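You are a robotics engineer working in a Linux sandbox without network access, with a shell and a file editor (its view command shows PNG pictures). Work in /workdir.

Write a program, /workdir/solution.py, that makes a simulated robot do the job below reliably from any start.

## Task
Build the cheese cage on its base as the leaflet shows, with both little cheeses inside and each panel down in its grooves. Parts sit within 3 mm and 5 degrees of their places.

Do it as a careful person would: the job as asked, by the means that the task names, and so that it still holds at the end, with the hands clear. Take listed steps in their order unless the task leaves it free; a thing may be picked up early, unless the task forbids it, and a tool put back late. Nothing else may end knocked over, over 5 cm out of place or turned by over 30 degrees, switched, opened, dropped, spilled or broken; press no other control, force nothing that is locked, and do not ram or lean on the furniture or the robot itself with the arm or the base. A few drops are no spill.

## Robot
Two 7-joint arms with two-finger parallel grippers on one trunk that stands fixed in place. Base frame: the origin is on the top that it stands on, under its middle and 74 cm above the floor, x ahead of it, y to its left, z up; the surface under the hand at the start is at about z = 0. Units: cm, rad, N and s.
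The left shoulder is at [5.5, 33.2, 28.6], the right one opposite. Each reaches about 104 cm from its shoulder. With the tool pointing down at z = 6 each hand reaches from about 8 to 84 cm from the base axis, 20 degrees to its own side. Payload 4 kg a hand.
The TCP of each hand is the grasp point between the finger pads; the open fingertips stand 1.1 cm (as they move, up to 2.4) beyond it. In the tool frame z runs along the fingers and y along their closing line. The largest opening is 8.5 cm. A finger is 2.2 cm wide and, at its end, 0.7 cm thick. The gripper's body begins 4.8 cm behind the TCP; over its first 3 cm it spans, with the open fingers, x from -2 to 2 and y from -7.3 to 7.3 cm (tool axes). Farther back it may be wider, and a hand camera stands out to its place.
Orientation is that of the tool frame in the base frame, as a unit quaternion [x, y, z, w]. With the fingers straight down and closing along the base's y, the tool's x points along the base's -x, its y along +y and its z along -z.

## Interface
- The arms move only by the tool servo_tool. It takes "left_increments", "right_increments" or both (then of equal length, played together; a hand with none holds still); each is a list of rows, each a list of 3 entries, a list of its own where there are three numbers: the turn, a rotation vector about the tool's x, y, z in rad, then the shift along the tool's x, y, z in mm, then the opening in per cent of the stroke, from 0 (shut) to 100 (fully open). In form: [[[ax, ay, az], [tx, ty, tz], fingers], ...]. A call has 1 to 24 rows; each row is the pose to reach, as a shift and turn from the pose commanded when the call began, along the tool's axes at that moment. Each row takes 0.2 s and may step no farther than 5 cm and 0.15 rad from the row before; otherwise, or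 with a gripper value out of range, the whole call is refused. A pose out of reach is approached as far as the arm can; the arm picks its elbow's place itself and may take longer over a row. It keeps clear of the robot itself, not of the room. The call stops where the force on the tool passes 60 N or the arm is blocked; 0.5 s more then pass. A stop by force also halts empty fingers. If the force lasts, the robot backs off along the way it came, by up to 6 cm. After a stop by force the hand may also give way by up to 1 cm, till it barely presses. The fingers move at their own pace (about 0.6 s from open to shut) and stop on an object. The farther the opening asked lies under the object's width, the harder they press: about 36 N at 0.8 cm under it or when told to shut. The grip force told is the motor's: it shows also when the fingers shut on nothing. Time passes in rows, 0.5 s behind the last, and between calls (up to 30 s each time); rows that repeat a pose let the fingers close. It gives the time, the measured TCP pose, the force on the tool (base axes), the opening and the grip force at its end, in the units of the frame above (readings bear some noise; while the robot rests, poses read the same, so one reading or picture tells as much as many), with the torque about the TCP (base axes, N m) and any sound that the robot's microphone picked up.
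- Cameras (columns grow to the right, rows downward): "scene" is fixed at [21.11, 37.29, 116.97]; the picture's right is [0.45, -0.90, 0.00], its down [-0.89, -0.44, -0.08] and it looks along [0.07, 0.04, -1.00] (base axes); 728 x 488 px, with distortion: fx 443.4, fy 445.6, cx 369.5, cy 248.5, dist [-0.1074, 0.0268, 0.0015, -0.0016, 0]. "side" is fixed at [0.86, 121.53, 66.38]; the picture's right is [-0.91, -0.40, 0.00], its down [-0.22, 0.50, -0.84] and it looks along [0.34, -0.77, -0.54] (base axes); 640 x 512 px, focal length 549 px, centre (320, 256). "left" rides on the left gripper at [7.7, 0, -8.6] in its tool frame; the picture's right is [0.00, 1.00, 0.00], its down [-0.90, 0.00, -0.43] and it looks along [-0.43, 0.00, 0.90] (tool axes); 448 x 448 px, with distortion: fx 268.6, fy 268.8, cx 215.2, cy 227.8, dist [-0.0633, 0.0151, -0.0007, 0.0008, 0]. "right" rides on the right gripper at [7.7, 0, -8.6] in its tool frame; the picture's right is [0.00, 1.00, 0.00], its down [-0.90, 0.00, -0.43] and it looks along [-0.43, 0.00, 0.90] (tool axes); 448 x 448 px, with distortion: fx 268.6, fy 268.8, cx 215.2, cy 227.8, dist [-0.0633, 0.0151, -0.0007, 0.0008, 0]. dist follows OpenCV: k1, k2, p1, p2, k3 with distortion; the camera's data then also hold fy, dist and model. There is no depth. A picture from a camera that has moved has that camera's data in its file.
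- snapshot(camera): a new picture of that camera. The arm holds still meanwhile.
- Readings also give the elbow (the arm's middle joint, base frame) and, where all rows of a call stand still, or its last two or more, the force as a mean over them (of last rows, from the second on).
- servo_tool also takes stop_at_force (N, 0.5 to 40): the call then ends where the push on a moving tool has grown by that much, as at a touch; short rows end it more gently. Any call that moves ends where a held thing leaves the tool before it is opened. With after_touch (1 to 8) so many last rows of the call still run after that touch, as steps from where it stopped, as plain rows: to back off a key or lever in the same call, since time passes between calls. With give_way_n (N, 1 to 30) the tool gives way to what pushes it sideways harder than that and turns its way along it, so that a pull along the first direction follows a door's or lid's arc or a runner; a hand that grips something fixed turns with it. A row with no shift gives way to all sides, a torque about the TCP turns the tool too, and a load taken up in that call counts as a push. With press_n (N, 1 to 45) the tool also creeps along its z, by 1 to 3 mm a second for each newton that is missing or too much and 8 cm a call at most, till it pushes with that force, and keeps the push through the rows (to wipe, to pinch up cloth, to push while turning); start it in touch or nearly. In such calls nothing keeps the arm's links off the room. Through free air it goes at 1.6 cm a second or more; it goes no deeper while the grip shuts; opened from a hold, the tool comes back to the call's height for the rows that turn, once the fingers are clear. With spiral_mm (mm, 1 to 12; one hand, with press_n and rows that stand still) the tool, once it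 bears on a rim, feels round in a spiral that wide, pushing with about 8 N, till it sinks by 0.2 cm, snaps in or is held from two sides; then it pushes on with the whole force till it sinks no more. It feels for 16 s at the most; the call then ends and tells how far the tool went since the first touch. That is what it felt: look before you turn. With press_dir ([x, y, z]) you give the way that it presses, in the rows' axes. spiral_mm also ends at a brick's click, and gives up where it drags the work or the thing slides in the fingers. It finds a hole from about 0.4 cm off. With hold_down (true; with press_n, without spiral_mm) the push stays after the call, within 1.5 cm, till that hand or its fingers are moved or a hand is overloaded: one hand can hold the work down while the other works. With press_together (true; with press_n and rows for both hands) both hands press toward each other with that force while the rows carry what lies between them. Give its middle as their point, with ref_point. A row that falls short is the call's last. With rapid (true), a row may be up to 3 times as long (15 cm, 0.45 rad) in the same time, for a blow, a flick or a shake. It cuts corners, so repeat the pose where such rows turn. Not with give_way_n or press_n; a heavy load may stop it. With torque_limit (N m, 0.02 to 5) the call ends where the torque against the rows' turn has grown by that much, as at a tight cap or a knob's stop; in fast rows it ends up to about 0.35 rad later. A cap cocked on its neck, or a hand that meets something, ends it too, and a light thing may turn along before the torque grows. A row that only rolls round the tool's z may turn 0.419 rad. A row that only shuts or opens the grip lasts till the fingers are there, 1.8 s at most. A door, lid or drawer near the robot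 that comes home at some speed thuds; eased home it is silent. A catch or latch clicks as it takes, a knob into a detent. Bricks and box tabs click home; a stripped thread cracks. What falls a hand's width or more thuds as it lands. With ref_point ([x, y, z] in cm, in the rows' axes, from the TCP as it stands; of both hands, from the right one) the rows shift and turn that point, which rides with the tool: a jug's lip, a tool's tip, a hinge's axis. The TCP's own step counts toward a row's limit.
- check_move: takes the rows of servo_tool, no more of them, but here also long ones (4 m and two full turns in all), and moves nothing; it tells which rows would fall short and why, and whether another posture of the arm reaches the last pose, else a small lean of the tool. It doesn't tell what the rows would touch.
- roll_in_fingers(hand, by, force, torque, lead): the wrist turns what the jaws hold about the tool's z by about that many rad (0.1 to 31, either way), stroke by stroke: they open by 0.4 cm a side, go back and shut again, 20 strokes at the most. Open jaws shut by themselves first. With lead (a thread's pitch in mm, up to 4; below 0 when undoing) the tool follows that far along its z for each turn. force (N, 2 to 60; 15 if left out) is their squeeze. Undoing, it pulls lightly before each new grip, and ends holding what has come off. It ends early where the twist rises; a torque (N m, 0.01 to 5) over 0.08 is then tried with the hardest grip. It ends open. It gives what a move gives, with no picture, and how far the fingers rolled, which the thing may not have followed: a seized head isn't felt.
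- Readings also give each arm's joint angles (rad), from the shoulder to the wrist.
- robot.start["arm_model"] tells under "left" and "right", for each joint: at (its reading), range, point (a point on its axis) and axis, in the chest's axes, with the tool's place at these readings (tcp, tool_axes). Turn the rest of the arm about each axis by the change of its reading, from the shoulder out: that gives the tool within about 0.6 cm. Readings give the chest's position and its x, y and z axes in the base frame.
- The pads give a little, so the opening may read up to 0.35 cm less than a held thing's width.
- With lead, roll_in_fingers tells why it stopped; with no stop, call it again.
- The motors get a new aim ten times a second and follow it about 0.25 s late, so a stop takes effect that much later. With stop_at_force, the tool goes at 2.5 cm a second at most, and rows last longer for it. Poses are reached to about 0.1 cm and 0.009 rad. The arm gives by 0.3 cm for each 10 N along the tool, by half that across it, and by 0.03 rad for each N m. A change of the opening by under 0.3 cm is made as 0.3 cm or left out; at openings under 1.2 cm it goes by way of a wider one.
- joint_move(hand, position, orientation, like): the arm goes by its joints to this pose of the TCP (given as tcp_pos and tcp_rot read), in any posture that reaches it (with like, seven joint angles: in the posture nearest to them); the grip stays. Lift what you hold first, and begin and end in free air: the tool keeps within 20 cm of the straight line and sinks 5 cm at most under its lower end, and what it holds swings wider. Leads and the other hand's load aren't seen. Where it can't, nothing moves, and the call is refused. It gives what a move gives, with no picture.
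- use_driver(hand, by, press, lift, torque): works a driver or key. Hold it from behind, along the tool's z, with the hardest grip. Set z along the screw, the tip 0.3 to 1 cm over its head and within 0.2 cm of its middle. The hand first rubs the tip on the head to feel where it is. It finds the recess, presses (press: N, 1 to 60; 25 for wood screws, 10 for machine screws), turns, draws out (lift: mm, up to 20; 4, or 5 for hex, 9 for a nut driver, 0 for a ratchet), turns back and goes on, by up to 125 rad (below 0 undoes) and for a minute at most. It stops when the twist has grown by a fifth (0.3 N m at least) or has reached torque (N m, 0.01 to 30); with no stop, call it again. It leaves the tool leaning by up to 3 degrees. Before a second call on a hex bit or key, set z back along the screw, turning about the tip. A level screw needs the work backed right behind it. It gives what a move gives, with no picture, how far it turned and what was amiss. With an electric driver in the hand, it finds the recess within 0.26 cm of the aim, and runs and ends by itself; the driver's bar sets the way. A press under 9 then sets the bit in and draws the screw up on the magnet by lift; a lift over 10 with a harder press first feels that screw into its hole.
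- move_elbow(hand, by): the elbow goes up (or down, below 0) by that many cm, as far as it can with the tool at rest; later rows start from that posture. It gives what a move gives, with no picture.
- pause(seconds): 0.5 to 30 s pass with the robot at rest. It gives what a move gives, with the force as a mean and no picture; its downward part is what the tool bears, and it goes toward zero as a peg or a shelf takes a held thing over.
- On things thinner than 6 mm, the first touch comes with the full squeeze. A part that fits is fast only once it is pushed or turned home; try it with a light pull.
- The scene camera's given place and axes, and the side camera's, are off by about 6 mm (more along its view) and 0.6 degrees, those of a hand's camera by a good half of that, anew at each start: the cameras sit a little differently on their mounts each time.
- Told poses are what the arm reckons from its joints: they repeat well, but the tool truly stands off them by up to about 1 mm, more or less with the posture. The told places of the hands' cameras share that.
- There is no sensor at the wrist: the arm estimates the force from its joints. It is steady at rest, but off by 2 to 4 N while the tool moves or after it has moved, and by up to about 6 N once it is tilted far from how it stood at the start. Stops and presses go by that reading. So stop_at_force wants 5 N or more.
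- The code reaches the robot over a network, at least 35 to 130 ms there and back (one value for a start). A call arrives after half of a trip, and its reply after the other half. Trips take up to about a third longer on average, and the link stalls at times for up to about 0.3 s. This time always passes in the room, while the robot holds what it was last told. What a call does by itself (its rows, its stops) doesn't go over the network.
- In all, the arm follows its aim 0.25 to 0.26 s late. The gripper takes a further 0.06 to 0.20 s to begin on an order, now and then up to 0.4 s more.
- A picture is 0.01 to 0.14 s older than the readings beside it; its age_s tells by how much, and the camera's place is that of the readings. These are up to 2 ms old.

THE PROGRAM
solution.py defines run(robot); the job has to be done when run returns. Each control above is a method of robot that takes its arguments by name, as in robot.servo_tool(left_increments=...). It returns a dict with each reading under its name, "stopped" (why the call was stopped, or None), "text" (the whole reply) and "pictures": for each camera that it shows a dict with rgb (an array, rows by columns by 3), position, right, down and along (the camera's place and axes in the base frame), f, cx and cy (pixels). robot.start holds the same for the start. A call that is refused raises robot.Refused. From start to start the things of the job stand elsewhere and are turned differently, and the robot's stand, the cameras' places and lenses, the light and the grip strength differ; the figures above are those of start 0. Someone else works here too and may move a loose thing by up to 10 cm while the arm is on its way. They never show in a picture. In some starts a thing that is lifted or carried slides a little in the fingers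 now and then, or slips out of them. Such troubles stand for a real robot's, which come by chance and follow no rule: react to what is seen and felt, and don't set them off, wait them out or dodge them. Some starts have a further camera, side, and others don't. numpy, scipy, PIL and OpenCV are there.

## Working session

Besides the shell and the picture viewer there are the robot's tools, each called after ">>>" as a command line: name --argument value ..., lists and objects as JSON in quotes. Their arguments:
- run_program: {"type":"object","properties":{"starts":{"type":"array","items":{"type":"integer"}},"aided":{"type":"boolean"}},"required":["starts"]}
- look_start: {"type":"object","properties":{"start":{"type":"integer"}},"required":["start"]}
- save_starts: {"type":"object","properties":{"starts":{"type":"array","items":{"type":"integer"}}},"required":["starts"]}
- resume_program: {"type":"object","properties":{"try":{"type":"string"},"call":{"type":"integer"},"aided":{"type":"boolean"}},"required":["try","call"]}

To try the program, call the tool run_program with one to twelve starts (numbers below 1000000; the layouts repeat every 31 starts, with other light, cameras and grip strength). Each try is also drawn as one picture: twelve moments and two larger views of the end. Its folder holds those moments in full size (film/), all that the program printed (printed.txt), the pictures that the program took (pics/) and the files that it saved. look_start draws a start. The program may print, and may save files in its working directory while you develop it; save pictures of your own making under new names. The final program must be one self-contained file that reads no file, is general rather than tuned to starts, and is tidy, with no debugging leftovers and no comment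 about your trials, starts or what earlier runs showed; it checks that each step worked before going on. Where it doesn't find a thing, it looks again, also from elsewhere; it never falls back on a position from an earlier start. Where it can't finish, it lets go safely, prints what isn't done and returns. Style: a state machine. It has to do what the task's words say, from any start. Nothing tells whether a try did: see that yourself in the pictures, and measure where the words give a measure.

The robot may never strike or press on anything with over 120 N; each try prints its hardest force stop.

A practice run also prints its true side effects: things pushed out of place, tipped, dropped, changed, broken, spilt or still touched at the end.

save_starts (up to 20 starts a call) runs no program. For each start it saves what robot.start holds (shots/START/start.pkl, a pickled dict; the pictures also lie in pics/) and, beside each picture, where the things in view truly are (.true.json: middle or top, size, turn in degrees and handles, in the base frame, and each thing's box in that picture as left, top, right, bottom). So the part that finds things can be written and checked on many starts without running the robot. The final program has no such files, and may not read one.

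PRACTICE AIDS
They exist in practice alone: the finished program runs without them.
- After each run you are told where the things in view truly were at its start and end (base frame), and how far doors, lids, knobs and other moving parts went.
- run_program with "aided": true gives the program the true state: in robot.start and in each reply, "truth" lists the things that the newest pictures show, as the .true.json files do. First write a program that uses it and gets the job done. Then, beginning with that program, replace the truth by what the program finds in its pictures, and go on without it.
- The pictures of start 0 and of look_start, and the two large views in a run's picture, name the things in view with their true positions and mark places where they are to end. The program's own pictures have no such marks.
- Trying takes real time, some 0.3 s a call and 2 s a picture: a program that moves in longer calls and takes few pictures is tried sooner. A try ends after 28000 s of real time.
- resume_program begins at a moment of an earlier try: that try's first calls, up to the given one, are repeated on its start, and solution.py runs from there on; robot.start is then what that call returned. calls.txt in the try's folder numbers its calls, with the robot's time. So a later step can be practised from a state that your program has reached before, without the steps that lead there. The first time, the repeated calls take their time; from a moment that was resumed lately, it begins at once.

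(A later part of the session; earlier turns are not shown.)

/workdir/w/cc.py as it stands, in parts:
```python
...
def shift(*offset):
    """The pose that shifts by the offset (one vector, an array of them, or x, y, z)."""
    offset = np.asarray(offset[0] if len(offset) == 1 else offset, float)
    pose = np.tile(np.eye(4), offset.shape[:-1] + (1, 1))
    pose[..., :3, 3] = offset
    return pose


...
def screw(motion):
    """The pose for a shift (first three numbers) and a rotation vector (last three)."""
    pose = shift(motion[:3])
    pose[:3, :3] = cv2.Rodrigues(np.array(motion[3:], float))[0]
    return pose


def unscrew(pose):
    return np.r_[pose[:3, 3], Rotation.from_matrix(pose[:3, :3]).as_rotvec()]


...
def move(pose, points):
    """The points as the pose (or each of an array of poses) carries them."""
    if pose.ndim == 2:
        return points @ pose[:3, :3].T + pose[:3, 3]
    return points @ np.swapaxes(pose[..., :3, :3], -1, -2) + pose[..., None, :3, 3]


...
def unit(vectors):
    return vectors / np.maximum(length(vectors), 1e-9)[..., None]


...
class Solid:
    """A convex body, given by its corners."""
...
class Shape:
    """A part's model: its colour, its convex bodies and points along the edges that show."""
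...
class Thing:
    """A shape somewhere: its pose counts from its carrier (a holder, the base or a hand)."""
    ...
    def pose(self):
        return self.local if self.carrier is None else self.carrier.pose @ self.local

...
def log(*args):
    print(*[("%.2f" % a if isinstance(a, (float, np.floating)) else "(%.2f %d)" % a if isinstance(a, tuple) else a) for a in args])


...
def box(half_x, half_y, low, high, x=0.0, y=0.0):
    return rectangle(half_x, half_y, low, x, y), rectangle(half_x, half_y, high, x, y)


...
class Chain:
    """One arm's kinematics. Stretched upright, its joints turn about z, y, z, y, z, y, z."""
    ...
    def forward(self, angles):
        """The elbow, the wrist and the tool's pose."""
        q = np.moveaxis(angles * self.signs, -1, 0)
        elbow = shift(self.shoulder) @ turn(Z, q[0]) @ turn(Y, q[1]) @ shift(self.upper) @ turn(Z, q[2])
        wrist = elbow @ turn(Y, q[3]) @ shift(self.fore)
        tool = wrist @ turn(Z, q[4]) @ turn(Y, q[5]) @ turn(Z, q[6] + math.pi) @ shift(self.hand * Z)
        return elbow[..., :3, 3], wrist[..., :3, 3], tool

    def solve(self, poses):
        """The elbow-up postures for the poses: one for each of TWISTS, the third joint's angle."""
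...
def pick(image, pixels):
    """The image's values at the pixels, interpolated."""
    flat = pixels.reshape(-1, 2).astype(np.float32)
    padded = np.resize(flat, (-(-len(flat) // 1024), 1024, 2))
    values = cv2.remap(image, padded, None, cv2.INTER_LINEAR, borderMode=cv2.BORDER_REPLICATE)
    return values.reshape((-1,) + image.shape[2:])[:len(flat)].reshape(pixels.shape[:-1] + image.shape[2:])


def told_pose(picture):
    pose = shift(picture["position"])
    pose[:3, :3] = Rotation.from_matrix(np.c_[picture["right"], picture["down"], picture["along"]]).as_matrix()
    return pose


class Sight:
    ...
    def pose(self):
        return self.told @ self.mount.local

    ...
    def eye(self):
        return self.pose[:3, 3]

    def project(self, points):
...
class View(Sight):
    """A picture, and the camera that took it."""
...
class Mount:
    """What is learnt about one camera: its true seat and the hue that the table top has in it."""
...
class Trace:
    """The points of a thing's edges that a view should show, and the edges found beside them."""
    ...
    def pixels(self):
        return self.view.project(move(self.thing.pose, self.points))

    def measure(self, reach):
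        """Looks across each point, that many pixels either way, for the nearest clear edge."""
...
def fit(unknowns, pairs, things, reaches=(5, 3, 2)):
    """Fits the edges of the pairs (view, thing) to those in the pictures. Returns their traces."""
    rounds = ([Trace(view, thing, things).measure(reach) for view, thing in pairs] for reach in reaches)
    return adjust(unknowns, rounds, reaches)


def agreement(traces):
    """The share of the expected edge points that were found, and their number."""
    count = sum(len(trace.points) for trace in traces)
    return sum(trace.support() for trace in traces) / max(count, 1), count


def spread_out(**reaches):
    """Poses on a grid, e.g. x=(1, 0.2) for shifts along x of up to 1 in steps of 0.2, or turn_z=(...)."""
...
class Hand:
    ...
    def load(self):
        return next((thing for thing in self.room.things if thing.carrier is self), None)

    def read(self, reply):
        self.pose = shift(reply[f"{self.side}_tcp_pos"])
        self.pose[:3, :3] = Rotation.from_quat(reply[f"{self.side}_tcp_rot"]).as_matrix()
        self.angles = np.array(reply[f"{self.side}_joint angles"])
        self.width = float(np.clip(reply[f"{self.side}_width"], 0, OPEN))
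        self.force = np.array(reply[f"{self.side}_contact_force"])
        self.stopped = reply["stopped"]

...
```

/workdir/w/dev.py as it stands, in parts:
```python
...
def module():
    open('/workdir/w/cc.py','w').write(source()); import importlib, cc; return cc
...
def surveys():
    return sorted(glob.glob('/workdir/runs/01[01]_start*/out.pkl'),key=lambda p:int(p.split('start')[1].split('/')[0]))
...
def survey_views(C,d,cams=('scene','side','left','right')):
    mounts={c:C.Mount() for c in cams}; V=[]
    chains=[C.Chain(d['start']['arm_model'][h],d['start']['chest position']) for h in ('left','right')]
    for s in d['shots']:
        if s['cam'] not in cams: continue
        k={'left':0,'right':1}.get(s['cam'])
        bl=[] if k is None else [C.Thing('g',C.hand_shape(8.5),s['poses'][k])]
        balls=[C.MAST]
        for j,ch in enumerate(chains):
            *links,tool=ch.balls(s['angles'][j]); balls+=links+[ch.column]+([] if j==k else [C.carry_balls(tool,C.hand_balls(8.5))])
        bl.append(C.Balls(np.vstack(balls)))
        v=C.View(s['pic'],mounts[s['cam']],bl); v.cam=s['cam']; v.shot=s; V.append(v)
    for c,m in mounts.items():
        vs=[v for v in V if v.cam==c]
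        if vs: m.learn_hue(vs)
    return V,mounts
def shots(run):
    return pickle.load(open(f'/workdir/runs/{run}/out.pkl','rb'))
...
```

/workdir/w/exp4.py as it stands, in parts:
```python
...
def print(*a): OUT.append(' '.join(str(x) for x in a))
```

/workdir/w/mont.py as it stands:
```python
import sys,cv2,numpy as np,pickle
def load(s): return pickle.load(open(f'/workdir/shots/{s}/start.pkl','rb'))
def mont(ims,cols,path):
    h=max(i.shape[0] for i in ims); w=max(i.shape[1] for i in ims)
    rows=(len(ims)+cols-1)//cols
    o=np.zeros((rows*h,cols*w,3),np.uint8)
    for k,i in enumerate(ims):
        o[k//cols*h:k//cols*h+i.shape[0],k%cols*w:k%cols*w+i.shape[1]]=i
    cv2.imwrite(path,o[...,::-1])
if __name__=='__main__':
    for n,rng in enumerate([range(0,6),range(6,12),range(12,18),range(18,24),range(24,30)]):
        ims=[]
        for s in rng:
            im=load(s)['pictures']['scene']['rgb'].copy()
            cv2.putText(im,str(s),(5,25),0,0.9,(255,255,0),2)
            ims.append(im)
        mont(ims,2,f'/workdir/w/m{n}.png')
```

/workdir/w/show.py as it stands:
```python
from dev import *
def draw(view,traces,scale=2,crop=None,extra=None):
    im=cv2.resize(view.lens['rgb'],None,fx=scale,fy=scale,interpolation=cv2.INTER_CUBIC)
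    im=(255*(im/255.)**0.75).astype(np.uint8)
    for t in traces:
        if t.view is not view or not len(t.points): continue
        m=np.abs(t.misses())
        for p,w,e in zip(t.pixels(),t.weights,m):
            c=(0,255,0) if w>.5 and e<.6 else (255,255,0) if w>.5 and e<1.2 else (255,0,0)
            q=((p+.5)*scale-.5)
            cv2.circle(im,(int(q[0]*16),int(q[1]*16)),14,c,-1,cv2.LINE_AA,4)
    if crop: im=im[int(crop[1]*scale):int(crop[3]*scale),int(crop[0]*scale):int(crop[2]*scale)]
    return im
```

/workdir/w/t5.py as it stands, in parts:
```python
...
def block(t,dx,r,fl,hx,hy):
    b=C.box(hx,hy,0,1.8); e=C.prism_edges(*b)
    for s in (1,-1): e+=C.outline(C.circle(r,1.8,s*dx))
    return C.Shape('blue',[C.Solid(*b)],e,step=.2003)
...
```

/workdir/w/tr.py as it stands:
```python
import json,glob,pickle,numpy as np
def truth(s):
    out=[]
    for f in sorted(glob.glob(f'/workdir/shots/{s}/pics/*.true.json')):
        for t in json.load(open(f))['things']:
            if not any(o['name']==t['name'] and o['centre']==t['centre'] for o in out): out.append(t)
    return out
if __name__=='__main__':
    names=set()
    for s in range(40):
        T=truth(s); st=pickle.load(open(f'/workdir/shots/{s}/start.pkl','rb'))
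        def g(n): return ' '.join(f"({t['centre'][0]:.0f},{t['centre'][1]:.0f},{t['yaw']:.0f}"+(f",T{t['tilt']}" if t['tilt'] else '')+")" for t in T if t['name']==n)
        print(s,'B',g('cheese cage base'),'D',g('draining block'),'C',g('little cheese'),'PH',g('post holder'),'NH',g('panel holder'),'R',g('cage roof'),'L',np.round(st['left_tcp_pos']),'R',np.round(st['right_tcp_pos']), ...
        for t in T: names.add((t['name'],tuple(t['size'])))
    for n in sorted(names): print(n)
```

View /workdir/w/a.png

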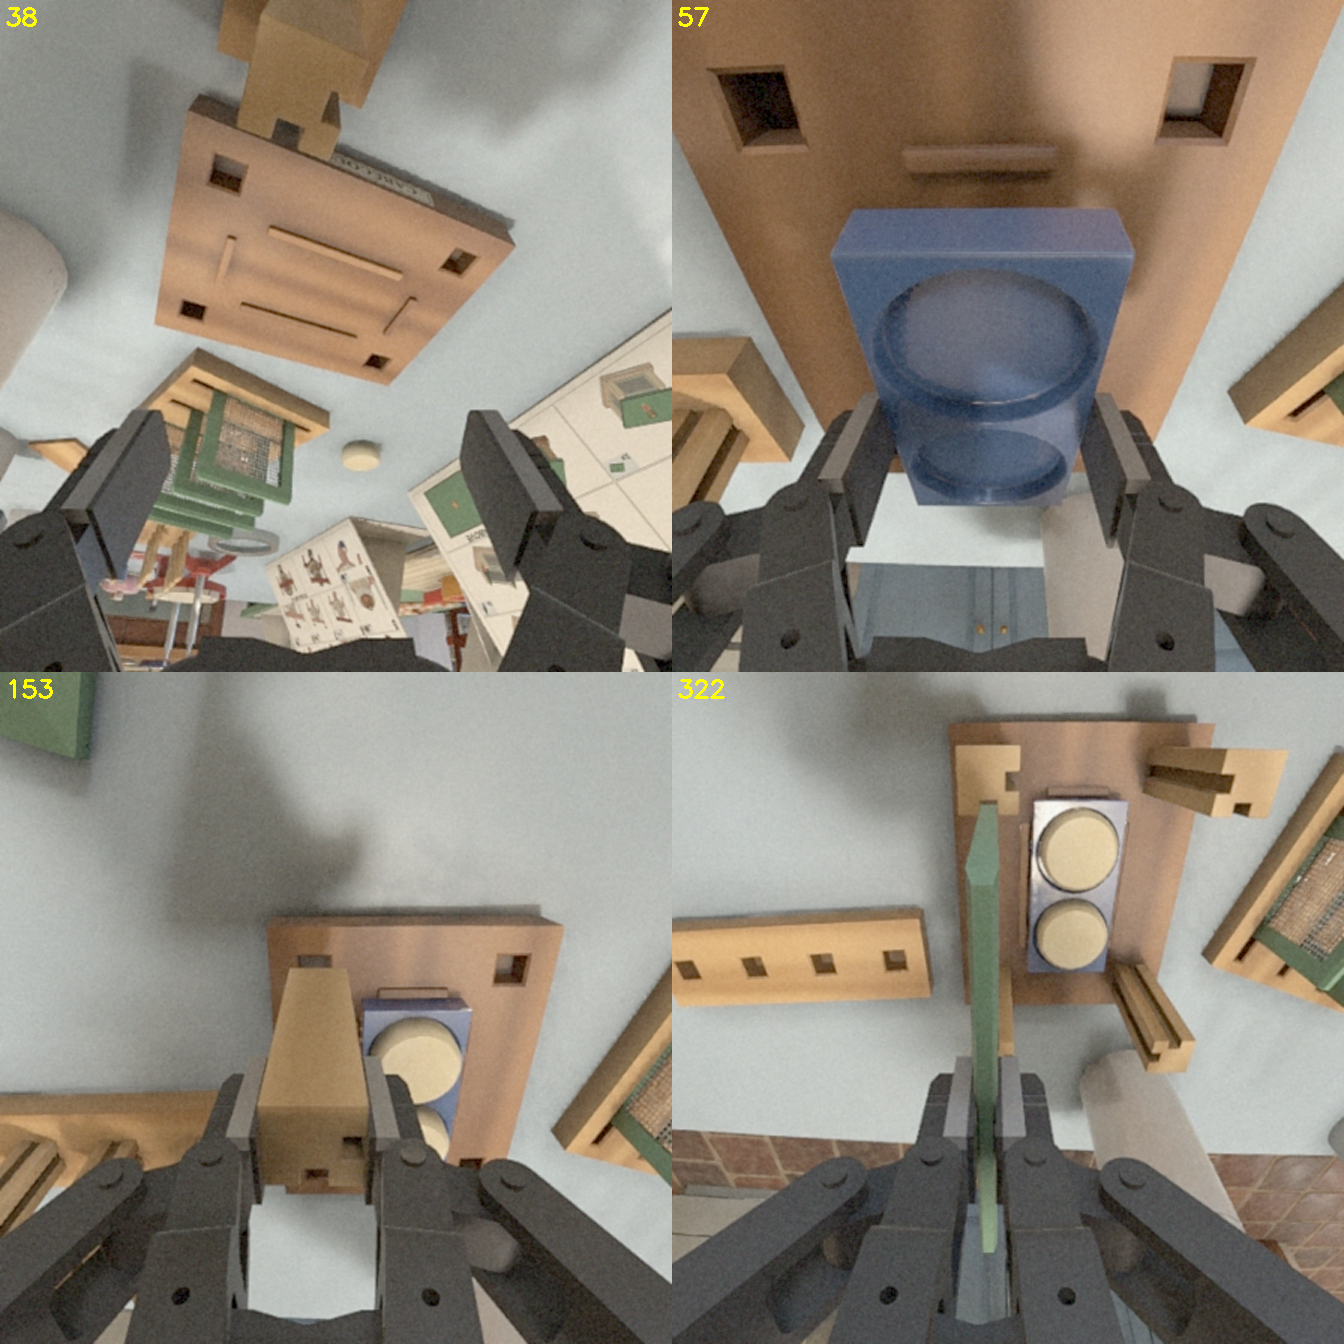

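```bash
cd /workdir/w; cat > t14.py <<'E'
from dev import *
C=module(); ims=[]
for p in surveys()[:2]:
    d=pickle.load(open(p,'rb'))
    for cam in ('left',):
        S=[s['pic']['rgb'].astype(np.float32) for s in d['shots'] if s['cam']==cam]
        m=np.mean(S,0)[250:448]
        im=cv2.resize(m,None,fx=3,fy=3,interpolation=cv2.INTER_CUBIC).clip(0,255); ims.append((255*(im/255.)**0.5).astype(np.uint8)); print(len(S))
mont(ims,1,'a.png')
E
python3 t14.py
```

```text
6
6
```

View /workdir/w/a.png

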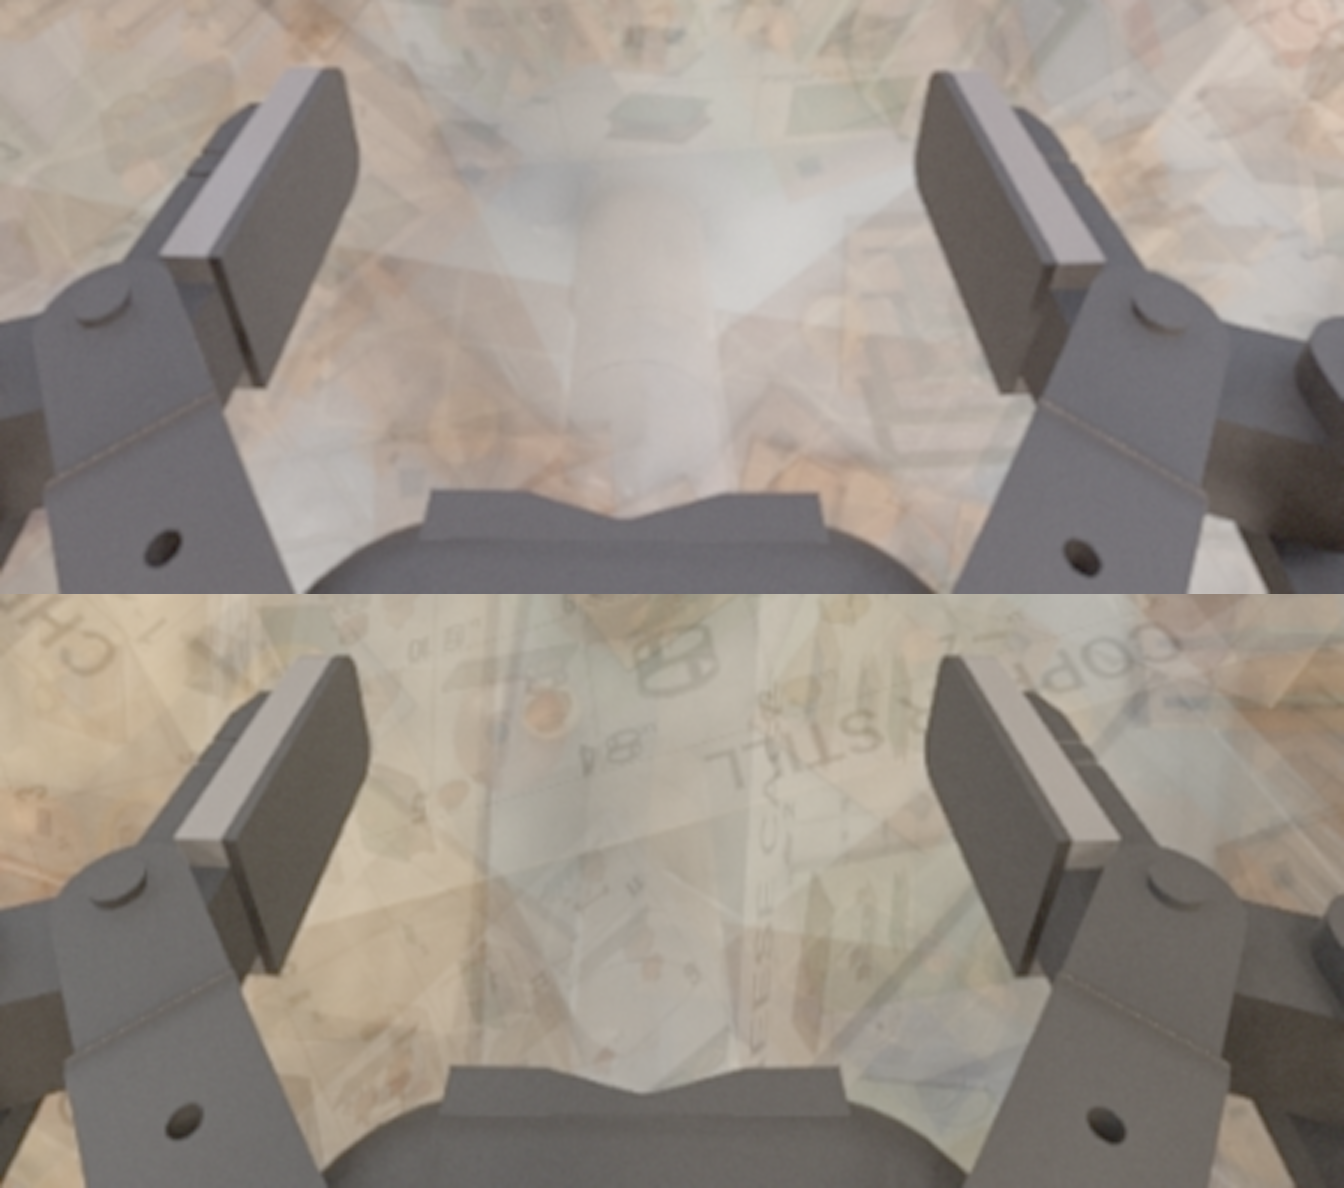

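```bash
cd /workdir/w; cat > t15.py <<'E'
from dev import *
from show import draw
from scipy.optimize import least_squares
from scipy.sparse import lil_matrix
C=module()
def toolpose(st,h):
    p=C.shift(st[h+'_tcp_pos']); p[:3,:3]=C.Rotation.from_quat(st[h+'_tcp_rot']).as_matrix(); return p
def local_view(pic,rgb,tool):
    v=C.View(dict(pic,rgb=rgb),C.Mount()); v.told=np.linalg.inv(tool)@v.told; return v
V=[]
for p in surveys()+glob.glob('/workdir/runs/012*/out.pkl'):
    d=pickle.load(open(p,'rb'))
    for k,cam in enumerate(('left','right')):
        S=[s for s in d['shots'] if s['cam']==cam][:6]
        v=local_view(S[0]['pic'],np.mean([s['pic']['rgb'] for s in S],0).astype(np.uint8),S[0]['poses'][k]); v.tag=p.split('/')[-2]+cam; V.append(v)
n_mean=len(V)
for s in range(40):
    st=load(s)
    for cam in ('left','right'):
        if st[cam+'_width']>8.45:
            v=local_view(st['pictures'][cam],st['pictures'][cam]['rgb'],toolpose(st,cam)); v.tag=str(s)+cam; V.append(v)
print(len(V),V[0].told, np.ptp([v.told for v in V],axis=0).max())
v=V[0]
def back(px,axis,val):
    u=np.array([[px[0]/3-.33+.5,px[1]/3+250-.33+.5]]); L=v.lens
    r=cv2.undistortPoints(((u-[L['cx'],L['cy']])/[L['f'],L['fy']]).reshape(-1,1,2),np.eye(3),np.array(L['dist'],float))[0,0]
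    d=v.pose[:3,:3]@np.r_[r,1]; return v.eye+d*(val-v.eye[axis])/d[axis]
seg=[((288,69),(325,67),0,1.1),((346,85),(357,145),2,1.1),((350,196),(270,374),0,-1.1),((168,256),(208,258),0,1.1),((252,115),(168,246),0,1.1),
     ((228,425),(290,575),0,1.95),((440,491),(518,491),2,-5.9),((535,494),(615,516),2,-5.9),((431,497),(424,530),2,-5.9)]
E0=np.array([[back(a,k,val),back(b,k,val)] for a,b,k,val in seg]); print(E0.reshape(-1,6))
def shape(E):
    ed=[tuple(e*(1,s,1)) for e in E for s in (1,-1)]
    return C.Shape('black',[C.Solid(*C.box(.1,.1,-50,-49))],ed,step=0.08)
def calib(v,E,coarse=True):
    t=C.Thing('f',shape(E),np.eye(4))
    if coarse:
        v.mount.local=np.eye(4)
        g=np.hypot(cv2.Sobel(v.light,-1,1,0),cv2.Sobel(v.light,-1,0,1))
        tr=C.Trace(v,t,[]); px=tr.pixels(); L=np.log(v.light+10)
        best=[]
        for m in C.spread_out(x=(.7,.05),y=(.7,.05),z=(1,.2)):
            v.mount.local=m; p=tr.pixels()
            best.append((np.abs(C.pick(L,p+1.5*tr.across)-C.pick(L,p-1.5*tr.across)).clip(0,.5).mean(),m))
        v.mount.local=max(best,key=lambda b:b[0])[1]
    return C.fit([(v.mount,(0.3,0.3,0.4,0.005,0.005,0.005))],[(v,t)],[],(4,3,2,2))
if __name__=='__main__':
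    # centre the first guess on the symmetry plane by the right finger, roughly
    E=E0.copy()
    T=[calib(v,E)[0] for v in V]
    pickle.dump((E,[v.mount.local for v in V]),open('fing.pkl','wb'))
    print(np.array([C.agreement([t])[0] for t in T]))
    mont([draw(V[k],[T[k]],2,(0,250,448,448)) for k in (0,1,30,41)],1,'a.png')
E
time python3 t15.py
```

```text
108 [[-0.   -0.9  -0.43  7.75]
 [ 1.   -0.   -0.    0.09]
 [-0.   -0.43  0.9  -8.62]
 [ 0.    0.    0.    1.  ]] 0.2900950599049352
[[ 1.1  -5.02  0.81  1.1  -4.5   0.86]
 [ 0.61 -4.36  1.1  -0.52 -4.38  1.1 ]
 [-1.1  -4.42  0.6  -1.1  -4.44 -2.41]
 [ 1.1  -4.97 -2.63  1.1  -4.52 -2.64]
 [ 1.1  -5.09 -0.24  1.1  -5.04 -2.49]
 [ 1.95 -3.02 -4.98  1.95 -2.17 -5.96]
 [ 2.82 -1.11 -5.9   2.84 -0.65 -5.9 ]
 [ 2.81 -0.55 -5.9   2.58 -0.09 -5.9 ]
 [ 2.76 -1.17 -5.9   2.4  -1.27 -5.9 ]]
[0.79 0.75 0.74 0.78 0.81 0.68 0.71 0.66 0.7  0.67 0.72 0.58 0.63 0.67 0.66 0.66 0.7  0.7  0.72 0.69 0.65 0.61 0.72 0.67 0.71 0.56 0.66 0.7  0.84 0.74 0.66 0.82 0.71
 0.56 0.7  0.74 0.63 0.58 0.69 0.79 0.84 0.73 0.7  0.73 0.57 0.68 0.66 0.66 0.77 0.68 0.66 0.7  0.62 0.73 0.73 0.63 0.74 0.71 0.68 0.62 0.64 0.56 0.68 0.72 0.69 0.61
 0.7  0.64 0.74 0.74 0.69 0.69 0.68 0.69 0.83 0.67 0.59 0.67 0.69 0.7  0.71 0.73 0.66 0.71 0.65 0.71 0.66 0.79 0.65 0.59 0.76 0.74 0.68 0.72 0.72 0.67 0.73 0.66 0.71
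 0.64 0.72 0.68 0.65 0.72 0.63 0.64 0.66 0.59]
real	1m37.228s
user	1m34.393s
sys	0m1.300s
```

View /workdir/w/a.png

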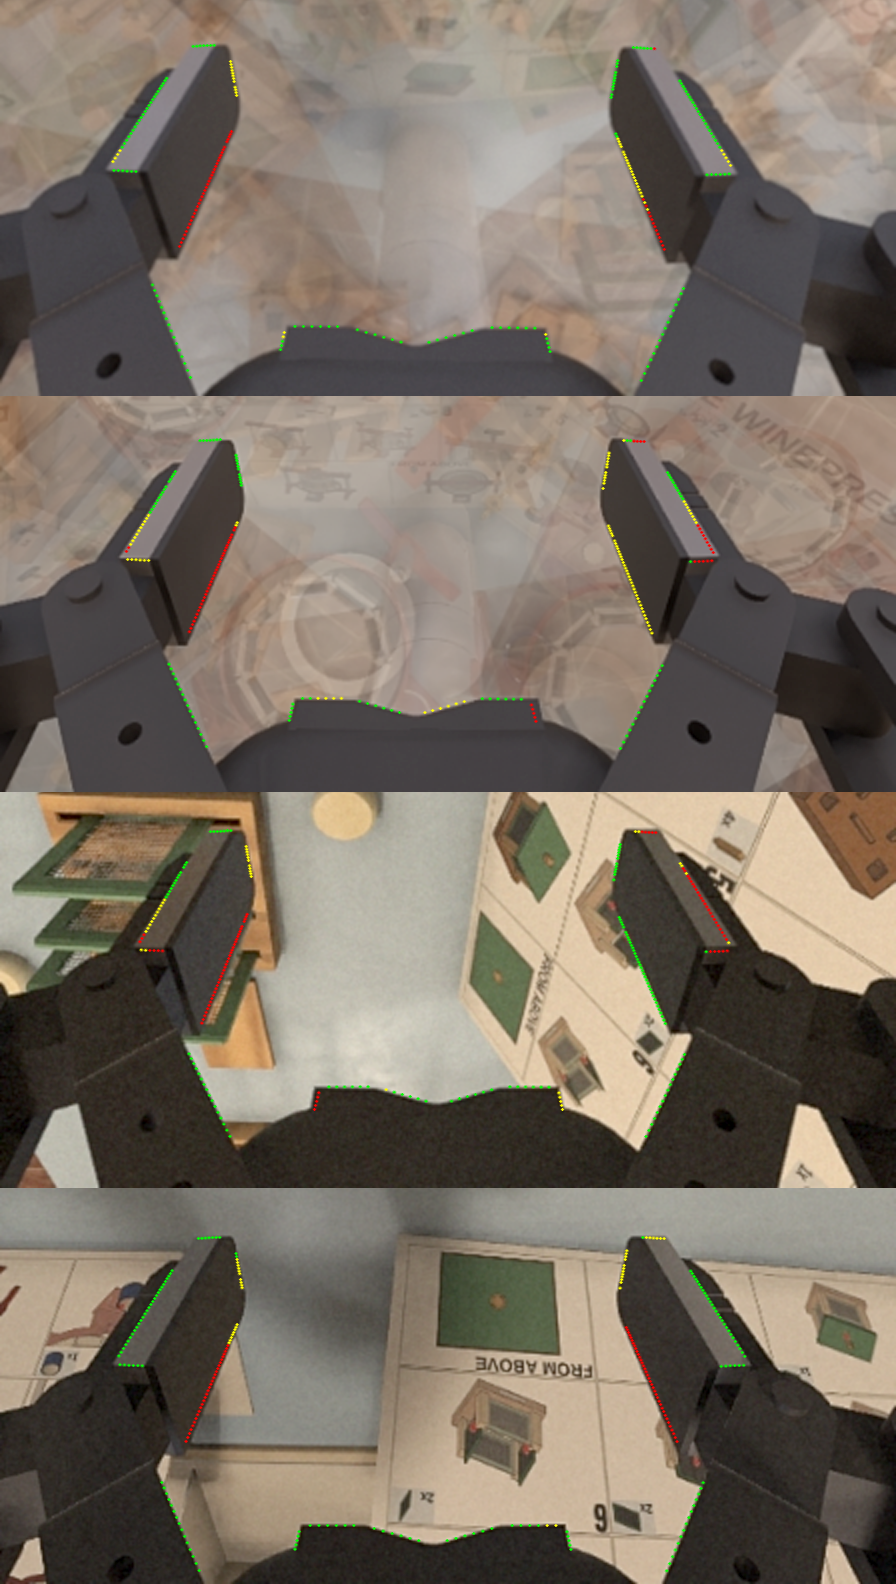

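```bash
cd /workdir/w; cat > t16.py <<'E'
from dev import *
C=module(); d=shots('012_start124')
calls=open('/workdir/runs/012_start124/calls.txt').read().split('\n')
print(calls[36:47])
nom=C.shift(7.7,0,-8.6)
for s in d['shots'][:45]:
    if s['cam']=='left':
        m=np.linalg.inv(s['poses'][0])@C.told_pose(s['pic'])
        if 'm0' not in globals(): m0=m
        print(s['n'],m[:3,3],C.unscrew(np.linalg.inv(m0)@m)[3:]*100,s['pic'].get('age_s'),s['pic']['position'])
print({k:v for k,v in s['pic'].items() if k!='rgb'})
for s in range(4):
    st=load(s)
    for h in ('left','right'):
        p=C.shift(st[h+'_tcp_pos']); p[:3,:3]=C.Rotation.from_quat(st[h+'_tcp_rot']).as_matrix()
        m=np.linalg.inv(p)@C.told_pose(st['pictures'][h]); print(s,h,m[:3,3],m[:3,2],st[h+'_tcp_pos'],st[h+'_tcp_rot'])
E
python3 t16.py
```

```text
['37 83.9 s joint_move', '38 84.0 s snapshot', '39 86.5 s joint_move', '40 86.5 s snapshot', '41 90.4 s joint_move', '42 90.5 s snapshot', '43 97.1 s joint_move', '44 97.2 s snapshot', '45 100.5 s joint_move', '46 101.3 s servo_tool', '47 101.4 s snapshot']
8 [ 7.65  0.06 -8.63] [ 0. -0. -0.] 0.028 [19.44 72.8  53.43]
10 [ 7.7   0.08 -8.62] [ 0.1  -0.08 -0.32] 0.053 [42.01 69.68 62.2 ]
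12 [ 7.76  0.04 -8.62] [ 0.05  0.2  -0.06] 0.023 [46.17 40.97 52.97]
14 [ 7.76  0.02 -8.54] [ 0.04  0.05 -0.15] 0.039 [57.42 32.79 62.19]
16 [ 7.81 -0.02 -8.6 ] [ 0.19  0.05 -0.02] 0.038 [35.21  2.76 53.45]
18 [ 7.73  0.04 -8.59] [ 0.37 -0.13 -0.03] 0.031 [47.83  1.07 64.25]
38 [ 7.63  0.07 -8.57] [ 0.06 -0.15 -0.1 ] 0.034 [19.09 59.12 23.64]
40 [ 7.67  0.06 -8.6 ] [-0.05 -0.03 -0.01] 0.053 [30.11 52.16 34.87]
42 [ 7.77  0.03 -8.66] [ 0.32 -0.12  0.06] 0.051 [44.62 38.74 22.94]
44 [ 7.76 -0.07 -8.62] [ 0.26 -0.17 -0.13] 0.031 [26.81 37.31 28.81]
47 [ 7.76 -0.08 -8.66] [ 0.34 -0.03 -0.08] 0.044 [37.4  62.63 17.41]
50 [ 7.78 -0.06 -8.65] [ 0.07 -0.14 -0.11] 0.047 [36.31 64.98  8.79]
57 [ 7.74  0.03 -8.71] [ 0.26  0.03 -0.03] 0.033 [37.41 43.04 14.07]
66 [ 7.79  0.05 -8.65] [ 0.14  0.03 -0.01] 0.054 [40.7  42.31 24.3 ]
69 [ 7.77  0.   -8.64] [ 0.33 -0.09 -0.09] 0.047 [51.5  15.48 16.05]
73 [ 7.59  0.1  -8.61] [ 0.12 -0.16  0.03] 0.029 [47.53 30.01 14.14]
76 [ 7.69  0.1  -8.65] [0.11 0.05 0.13] 0.046 [51.04 27.36 19.59]
79 [ 7.7   0.06 -8.63] [0.14 0.02 0.07] 0.048 [50.37 26.18 10.71]
86 [ 7.73  0.09 -8.65] [0.03 0.01 0.01] 0.047 [37.88 47.68 17.01]
95 [ 7.71  0.06 -8.64] [ 0.26  0.04 -0.04] 0.052 [37.05 44.96 26.11]
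98 [ 7.72  0.06 -8.67] [ 0.13  0.23 -0.  ] 0.047 [25.95  7.05 14.15]
101 [ 7.74 -0.06 -8.72] [ 0.41 -0.21 -0.  ] 0.024 [ 28.62 -10.44  14.95]
106 [ 7.64 -0.09 -8.67] [ 0.24 -0.28  0.05] 0.03 [20.49  5.14 22.46]
110 [ 7.65 -0.09 -8.67] [ 0.06 -0.14 -0.13] 0.036 [16.23  2.42 15.14]
117 [ 7.7  -0.07 -8.59] [-0.02 -0.34 -0.1 ] 0.023 [22.11 39.7  21.05]
122 [ 7.67 -0.11 -8.6 ] [ 0.32 -0.3  -0.08] 0.051 [24.3  41.98 21.01]
127 [ 7.64 -0.06 -8.62] [ 0.14 -0.41 -0.16] 0.023 [24.89 42.86 20.97]
138 [ 7.68 -0.08 -8.64] [ 0.08 -0.22 -0.16] 0.045 [24.95 40.19 28.11]
141 [ 7.6   0.1  -8.64] [ 0.14 -0.18 -0.13] 0.022 [17.84 81.37 29.13]
146 [ 7.64  0.08 -8.64] [ 0.03 -0.02  0.02] 0.038 [17.94 81.04 20.22]
153 [ 7.74  0.07 -8.59] [ 0.02 -0.09 -0.06] 0.036 [42.07 48.77 24.25]
166 [ 7.79  0.06 -8.63] [ 0.05  0.03 -0.06] 0.054 [37.34 42.39 26.05]
169 [ 7.61  0.08 -8.63] [-0.03 -0.08 -0.09] 0.04 [18.44 75.03 29.13]
172 [ 7.65  0.07 -8.63] [-0.04 -0.16 -0.23] 0.051 [18.62 75.06 20.17]
179 [ 7.71 -0.06 -8.62] [ 0.34 -0.19 -0.1 ] 0.05 [35.43 29.64 24.26]
189 [ 7.74 -0.04 -8.64] [ 0.31 -0.13 -0.01] 0.039 [33.12 32.17 29.7 ]
{'position': array([33.12, 32.17, 29.7 ]), 'right': array([-0.87, -0.5 , -0.  ]), 'down': array([-0.41,  0.72,  0.56]), 'along': array([-0.28,  0.49, -0.83]), 'f': 268.6, 'cx': 215.2, 'cy': 227.8, 'fy': 268.8, 'dist': array([-0.06,  0.02, -0.  ,  0.  ,  0.  ]), 'model': 'radial', 'age_s': 0.039}
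0 left [ 7.74  0.08 -8.63] [-0.43 -0.    0.9 ] [6.76, 67.97, 34.41] [0.0, 1.0, 0.0, 0.0]
0 right [ 7.78  0.03 -8.58] [-0.43  0.    0.9 ] [36.96, 6.93, 35.4] [0.0, 1.0, -0.001, -0.001]
1 left [ 7.77 -0.1  -8.62] [-0.43  0.    0.9 ] [45.15, 8.81, 25.96] [0.001, 1.0, -0.002, 0.001]
1 right [ 7.69 -0.08 -8.57] [-0.43 -0.    0.9 ] [54.52, -41.56, 25.31] [0.0, 1.0, 0.0, 0.001]
2 left [ 7.71  0.09 -8.63] [-0.43 -0.    0.9 ] [42.03, 18.68, 30.74] [0.0, 1.0, 0.0, 0.0]
2 right [ 7.7   0.03 -8.59] [-0.43 -0.    0.9 ] [47.39, -26.71, 30.97] [0.002, 1.0, 0.0, 0.001]
3 left [ 7.78 -0.03 -8.62] [-0.43  0.    0.9 ] [46.36, 57.63, 24.75] [0.0, 1.0, 0.0, 0.0]
3 right [ 7.75 -0.1  -8.59] [-0.43  0.    0.9 ] [37.52, 2.87, 33.31] [0.001, 1.0, 0.0, 0.0]
```

```bash
cd /workdir/w; cat > t16.py <<'E'
from dev import *
C=module()
for run,cam in (('012_start124','left'),('012_start128','right')):
    d=shots(run); k=int(cam=='right'); ch=C.Chain(d['start']['arm_model'][cam],d['start']['chest position'])
    S=[s for s in d['shots'] if s['cam']==cam]
    # cam = tool @ c + R @ 0 + w
    A=np.vstack([np.c_[s['poses'][k][:3,:3],np.eye(3)] for s in S]); b=np.concatenate([s['pic']['position']-s['poses'][k][:3,3] for s in S])
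    x=np.linalg.lstsq(A,b,rcond=None)[0]; print(x,(b-A@x).reshape(-1,3).std(0))
    nom=np.array([7.7,0,-8.6])
    for s in S[:24]:
        T=s['poses'][k]; F=ch.forward(s['angles'][k])[2]
        print(s['n'],T[:3,3],s['pic']['position']-C.move(T,x[:3]),'fk',T[:3,3]-F[:3,3], s['pic']['position']-C.move(F,x[:3]))
print(repr(s['pic']['right'].tolist()),s['pic']['position'].tolist())
E
python3 t16.py
```

```text
[ 7.68 -0.   -8.63  0.07 -0.05 -0.  ] [0.02 0.02 0.02]
8 [17.35 66.75 43.83] [ 0.05 -0.05  0.  ] fk [ 0.07 -0.06 -0.05] [ 0.12 -0.1  -0.05]
10 [41.6  69.43 50.65] [ 0.07 -0.05  0.01] fk [ 0.   -0.04 -0.01] [ 0.06 -0.09  0.  ]
12 [39.35 39.65 43.68] [ 0.08 -0.03  0.  ] fk [ 0.03 -0.02 -0.04] [ 0.11 -0.06 -0.03]
14 [56.91 32.85 50.66] [ 0.11 -0.02 -0.01] fk [-0.04 -0.   -0.04] [ 0.07 -0.04 -0.05]
16 [30.65  7.42 43.83] [ 0.1  -0.08 -0.  ] fk [ 0.01 -0.06 -0.02] [ 0.09 -0.14 -0.01]
18 [48.36  0.69 52.71] [ 0.02 -0.07  0.01] fk [-0.   -0.09 -0.05] [ 0.03 -0.16 -0.04]
38 [23.69 49.83 18.72] [ 0.1  -0.03 -0.03] fk [ 0.02 -0.02  0.  ] [ 0.11 -0.05 -0.03]
40 [27.93 44.81 26.27] [ 0.06 -0.03 -0.03] fk [ 0.06 -0.04 -0.02] [ 0.1  -0.07 -0.04]
42 [34.33 40.97 18.  ] [ 0.08 -0.05 -0.01] fk [-0.   -0.05 -0.02] [ 0.09 -0.08 -0.04]
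44 [27.08 44.16 19.46] [ 0.07 -0.08 -0.  ] fk [-0.02 -0.04 -0.02] [ 0.06 -0.11 -0.02]
47 [34.27 72.09 11.41] [ 0.1  -0.06  0.01] fk [-0.01  0.02 -0.01] [ 0.09 -0.04 -0.01]
50 [33.25 74.46  2.78] [ 0.08 -0.08 -0.  ] fk [0.05 0.04 0.  ] [ 0.13 -0.03  0.01]
57 [27.46 42.53  8.03] [ 0.08 -0.03  0.06] fk [ 0.   -0.01 -0.07] [ 0.08 -0.04 -0.  ]
66 [30.7  42.36 18.35] [ 0.1  -0.05 -0.01] fk [-0.06 -0.07 -0.06] [ 0.05 -0.12 -0.08]
69 [43.41 20.16  9.14] [ 0.08 -0.05 -0.  ] fk [-0.07 -0.09 -0.03] [ 0.01 -0.14 -0.04]
73 [44.74 20.03  9.2 ] [ 0.08 -0.11  0.02] fk [-0.06 -0.04 -0.05] [ 0.03 -0.16 -0.04]
76 [44.92 20.89 12.2 ] [ 0.08 -0.06  0.02] fk [-0.02 -0.06 -0.03] [ 0.07 -0.12 -0.01]
79 [44.27 19.68  3.34] [ 0.06 -0.03  0.  ] fk [-0.03 -0.05  0.01] [ 0.04 -0.07  0.  ]
86 [30.07 42.65 10.05] [ 0.1  -0.05  0.02] fk [-0.07 -0.08 -0.08] [ 0.04 -0.13 -0.08]
95 [28.43 42.71 18.71] [ 0.04 -0.05  0.01] fk [ 0.05 -0.01 -0.01] [ 0.09 -0.06  0.01]
98 [16.82  1.91  9.15] [ 0.08 -0.03  0.03] fk [-0.07 -0.02 -0.03] [ 0.03 -0.08 -0.01]
101 [20.55 -2.51 12.14] [ 0.11 -0.03  0.05] fk [-0.03 -0.01 -0.01] [ 0.07 -0.06  0.01]
106 [21.75  5.27 10.97] [ 0.09 -0.05  0.02] fk [ 0.04 -0.02 -0.03] [ 0.11 -0.09 -0.01]
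110 [17.47  2.54  3.64] [ 0.09 -0.05  0.03] fk [ 0.05 -0.05 -0.05] [ 0.1  -0.07 -0.03]
[ 7.68  0.01 -8.61 -0.    0.09 -0.02] [0.02 0.02 0.02]
24 [ 17.35 -66.76  43.78] [ 0.01  0.1  -0.03] fk [ 0.03 -0.03 -0.04] [ 0.04  0.06 -0.08]
26 [ 41.59 -69.43  50.53] [0.02 0.1  0.03] fk [-0.03  0.02 -0.05] [-0.02  0.1  -0.02]
28 [ 39.4  -39.65  43.61] [-0.    0.1  -0.01] fk [-0.01 -0.01 -0.02] [-0.    0.1  -0.03]
30 [ 56.97 -32.83  50.61] [ 0.01  0.07 -0.06] fk [ 0.03 -0.01 -0.05] [ 0.05  0.07 -0.1 ]
32 [30.72 -7.39 43.83] [ 0.02  0.13 -0.03] fk [ 0.   -0.04 -0.01] [ 0.03  0.1  -0.04]
34 [48.28 -0.69 52.74] [-0.01  0.09 -0.03] fk [-0.08  0.02 -0.02] [-0.07  0.14 -0.05]
42 [ 46.92 -10.04  18.85] [ 0.02  0.09 -0.03] fk [-0.02  0.02  0.01] [ 0.01  0.11 -0.04]
44 [44.06 -2.62 19.62] [-0.01  0.1  -0.03] fk [-0.02  0.06  0.03] [-0.02  0.19 -0.  ]
46 [45.77  5.33 25.  ] [-0.01  0.09 -0.04] fk [ 0.   -0.02 -0.08] [-0.    0.08 -0.13]
49 [42.72 -2.39 19.55] [0.   0.1  0.01] fk [-0.04 -0.   -0.01] [-0.03  0.1   0.01]
53 [17.91 -4.66 11.65] [ 0.    0.12 -0.03] fk [ 0.01 -0.02  0.02] [ 0.01  0.1  -0.01]
60 [16.43 -4.82  2.72] [ 0.02  0.1  -0.02] fk [0.03 0.06 0.03] [0.05 0.12 0.01]
84 [ 17.37 -66.71  43.79] [-0.02  0.08 -0.05] fk [0.07 0.03 0.03] [ 0.06  0.1  -0.02]
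86 [ 41.62 -69.45  50.56] [-0.04  0.07 -0.03] fk [ 0.02 -0.    0.01] [-0.02  0.07 -0.02]
88 [ 39.39 -39.6   43.61] [ 0.01  0.11 -0.02] fk [ 0.03  0.06 -0.02] [ 0.04  0.2  -0.04]
90 [ 56.97 -32.81  50.63] [-0.01  0.09 -0.04] fk [ 0.05  0.06 -0.03] [ 0.05  0.16 -0.06]
92 [30.68 -7.35 43.83] [-0.03  0.05 -0.04] fk [-0.01 -0.   -0.03] [-0.03  0.06 -0.08]
94 [48.31 -0.74 52.69] [-0.04  0.1  -0.05] fk [-0.02 -0.05 -0.04] [-0.03  0.07 -0.08]
102 [14.77 -0.15 11.62] [-0.02  0.09 -0.05] fk [-0.01 -0.02 -0.01] [-0.03  0.07 -0.06]
106 [13.52 -0.17  2.7 ] [ 0.02  0.13 -0.02] fk [-0.01  0.   -0.03] [ 0.02  0.13 -0.05]
113 [43.39 -2.93  7.96] [ 0.    0.08 -0.02] fk [-0.02  0.02  0.04] [-0.02  0.1   0.02]
122 [43.8  -4.   18.84] [ 0.02  0.09 -0.07] fk [ 0.01 -0.01  0.02] [ 0.04  0.1  -0.04]
126 [ 83.5  -14.04   9.22] [0.01 0.07 0.01] fk [ 0.05 -0.07  0.01] [0.06 0.   0.03]
130 [ 79.39 -13.73   8.02] [-0.01  0.1   0.02] fk [0.02 0.04 0.01] [0.   0.14 0.04]
[0.0033, -1.0, -0.0029] [85.17, -13.65, 18.02]
```

```bash
cd /workdir/w; cat > t17.py <<'E'
exec(open('t15.py').read().split("if __name__")[0].replace("print(E0.reshape(-1,6))",""))
from scipy.sparse import lil_matrix
told=np.mean([v.told for v in V],0); NOM=C.shift(7.68,0,-8.62)@np.block([[C.Rotation.from_matrix(told[:3,:3]).as_matrix(),np.zeros((3,1))],[np.zeros((1,3)),np.ones((1,1))]])
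print(told, NOM)
E,M=pickle.load(open('fing.pkl','rb'))
for v,m in zip(V,M):
    v.mount.local=np.linalg.inv(NOM)@v.told@m; v.told=NOM
E=E.copy(); E[1,:,1]=E[2,:,1]=-4.26; E[0,:,1]+=.12; E[3:5,:,1]+=.1
SP=np.array([0.25,0.25,0.35,0.005,0.005,0.005])
K=7; ts=(np.arange(K)+.5)/K
def pts(E):
    P=E[:,0,None]*(1-ts[:,None])+E[:,1,None]*ts[:,None]
    return np.concatenate([P,P*(1,-1,1)]).reshape(-1,3)
Ep=E.copy()
# spreads of the model's corner coordinates
SE=np.full(E.shape,0.3); SE[[0,3,4],:,0]=0.01; SE[1,:,1]=SE[2,:,1]=0.01; SE[6:,:,:]=1.0; SE[5]=0.6
for it,reach in enumerate((5,4,3,2,2)):
    obs=[]
    for v in V:
        P=pts(E); t=C.Trace.__new__(C.Trace); t.view=v; t.thing=C.Thing('f',None,np.eye(4)); t.points=P
        D=np.repeat(np.concatenate([E[:,1]-E[:,0],(E[:,1]-E[:,0])*(1,-1,1)]),K,0)
        t.along=C.unit(v.project(P+0.05*D)-v.project(P)); t.across=t.along[:,::-1]*(1,-1); t.measure(reach)
        px=t.pixels(); t.weights*=((px>3)&(px<444)).all(1); obs.append(t)
    x0=np.r_[((E-Ep)/SE).ravel(),np.concatenate([C.unscrew(v.mount.local)/SP for v in V])]; ne=E.size; npt=len(P)
    def f(x):
        P=pts(Ep+x[:ne].reshape(E.shape)*SE); r=[]
        for k,(v,t) in enumerate(zip(V,obs)):
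            v.mount.local=C.screw(x[ne+6*k:ne+6*k+6]*SP)
            m=((v.project(P)-t.targets)*t.across).sum(1)/0.3
            r.append(np.sqrt(t.weights)*np.sign(m)*np.sqrt(4*np.log1p(m*m/4)))
        return np.r_[np.concatenate(r),x]
    S=lil_matrix((npt*len(V)+len(x0),len(x0)))
    S[:npt*len(V),:ne]=1
    for k in range(len(V)): S[k*npt:(k+1)*npt,ne+6*k:ne+6*k+6]=1
    S[npt*len(V):]=np.eye(len(x0))
    x=x0
    for g in range(4):
        r0=f(x); J=np.zeros((len(r0),len(x)))
        for j in range(ne): e=np.zeros(len(x)); e[j]=.01; J[:,j]=(f(x+e)-r0)/.01
        for j in range(6):
            e=np.zeros(len(x)); e[ne+j::6]=.01; dr=(f(x+e)-r0)/.01
            for k in range(len(V)): J[k*npt:(k+1)*npt,ne+6*k+j]=dr[k*npt:(k+1)*npt]; J[npt*len(V)+ne+6*k+j,ne+6*k+j]=1
        x=x-np.linalg.solve(J.T@J,J.T@r0)
    f(x); E=Ep+x[:ne].reshape(E.shape)*SE
    mis=np.array([((v.project(pts(E))-t.targets)*t.across).sum(1) for v,t in zip(V,obs)])
    print(it,np.median(np.abs(mis)),np.median(np.abs(mis).reshape(len(V),2,-1,K),axis=(0,1,3)))
Ms=np.array([C.unscrew(v.mount.local) for v in V])*(1,1,1,100,100,100)
print(E.reshape(-1,6)); print(Ms.mean(0),Ms.std(0))
for v,m in list(zip(V,Ms))[20:28]: print(v.tag,m)
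pickle.dump((E,NOM,[(v.tag,v.mount.local) for v in V]),open('fing2.pkl','wb'))
E
time python3 t17.py
```

```text
108 [[-0.   -0.9  -0.43  7.75]
 [ 1.   -0.   -0.    0.09]
 [-0.   -0.43  0.9  -8.62]
 [ 0.    0.    0.    1.  ]] 0.2900950599049352
[[-0.   -0.9  -0.43  7.68]
 [ 1.    0.   -0.   -0.01]
 [ 0.   -0.43  0.9  -8.61]
 [ 0.    0.    0.    1.  ]] [[-0.   -0.9  -0.43  7.68]
 [ 1.    0.   -0.    0.  ]
 [ 0.   -0.43  0.9  -8.62]
 [ 0.    0.    0.    1.  ]]
0 0.5090451812060022 [  0.23   0.55   0.21   0.32 183.11   0.4    4.76   0.54   0.46]
1 0.6567500014899528 [0.28 0.97 0.19 0.99 1.04 0.56 1.35 0.57 1.1 ]
2 0.634633766715961 [0.13 0.72 0.23 0.89 0.8  0.57 1.45 0.99 0.98]
3 0.608360633586959 [0.65 0.68 0.15 0.71 0.72 0.53 0.98 0.84 0.87]
4 0.6396535115815984 [0.6  0.67 0.09 0.7  0.59 0.69 0.96 0.8  0.89]
[[ 1.08 -8.1   1.12  1.08 -7.99  1.1 ]
 [ 0.79 -4.26  2.68 -0.42 -4.26  2.65]
 [-2.41 -4.22 -0.71 -2.4  -4.21 -1.85]
 [ 1.05 -4.46 -2.21  1.05 -4.06 -2.21]
 [ 1.1  -4.86  4.58  1.1  -4.61  4.56]
 [ 0.98 -1.25 -5.27  1.05 -1.1  -5.46]
 [ 2.95  4.52 -5.01 -0.63 -2.36 -3.34]
 [ 1.14  2.73 -4.84  1.2   3.19 -4.96]
 [ 6.24  0.15 -2.2   5.68  0.   -2.54]]
[ 0.02  0.65  2.    0.61 -0.09  0.06] [0.16 0.18 0.36 0.97 0.53 0.56]
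011_start121left [ 0.14  0.76  2.89  1.09 -0.35 -0.87]
011_start121right [-0.45  0.5   2.37  0.31 -0.46  0.04]
011_start123left [-0.15  0.17  1.68  0.41  0.16  1.45]
011_start123right [ 0.02  0.48  2.02  0.13 -0.32  0.29]
012_start124left [0.12 0.76 2.61 1.15 1.07 0.35]
012_start124right [0.03 1.   1.88 0.25 0.6  0.08]
012_start128left [ 0.27  0.61  1.63  0.    0.44 -0.03]
012_start128right [ 0.15  0.77  2.74 -0.21  0.08 -0.34]
real	0m15.080s
user	0m17.286s
sys	0m1.157s
```

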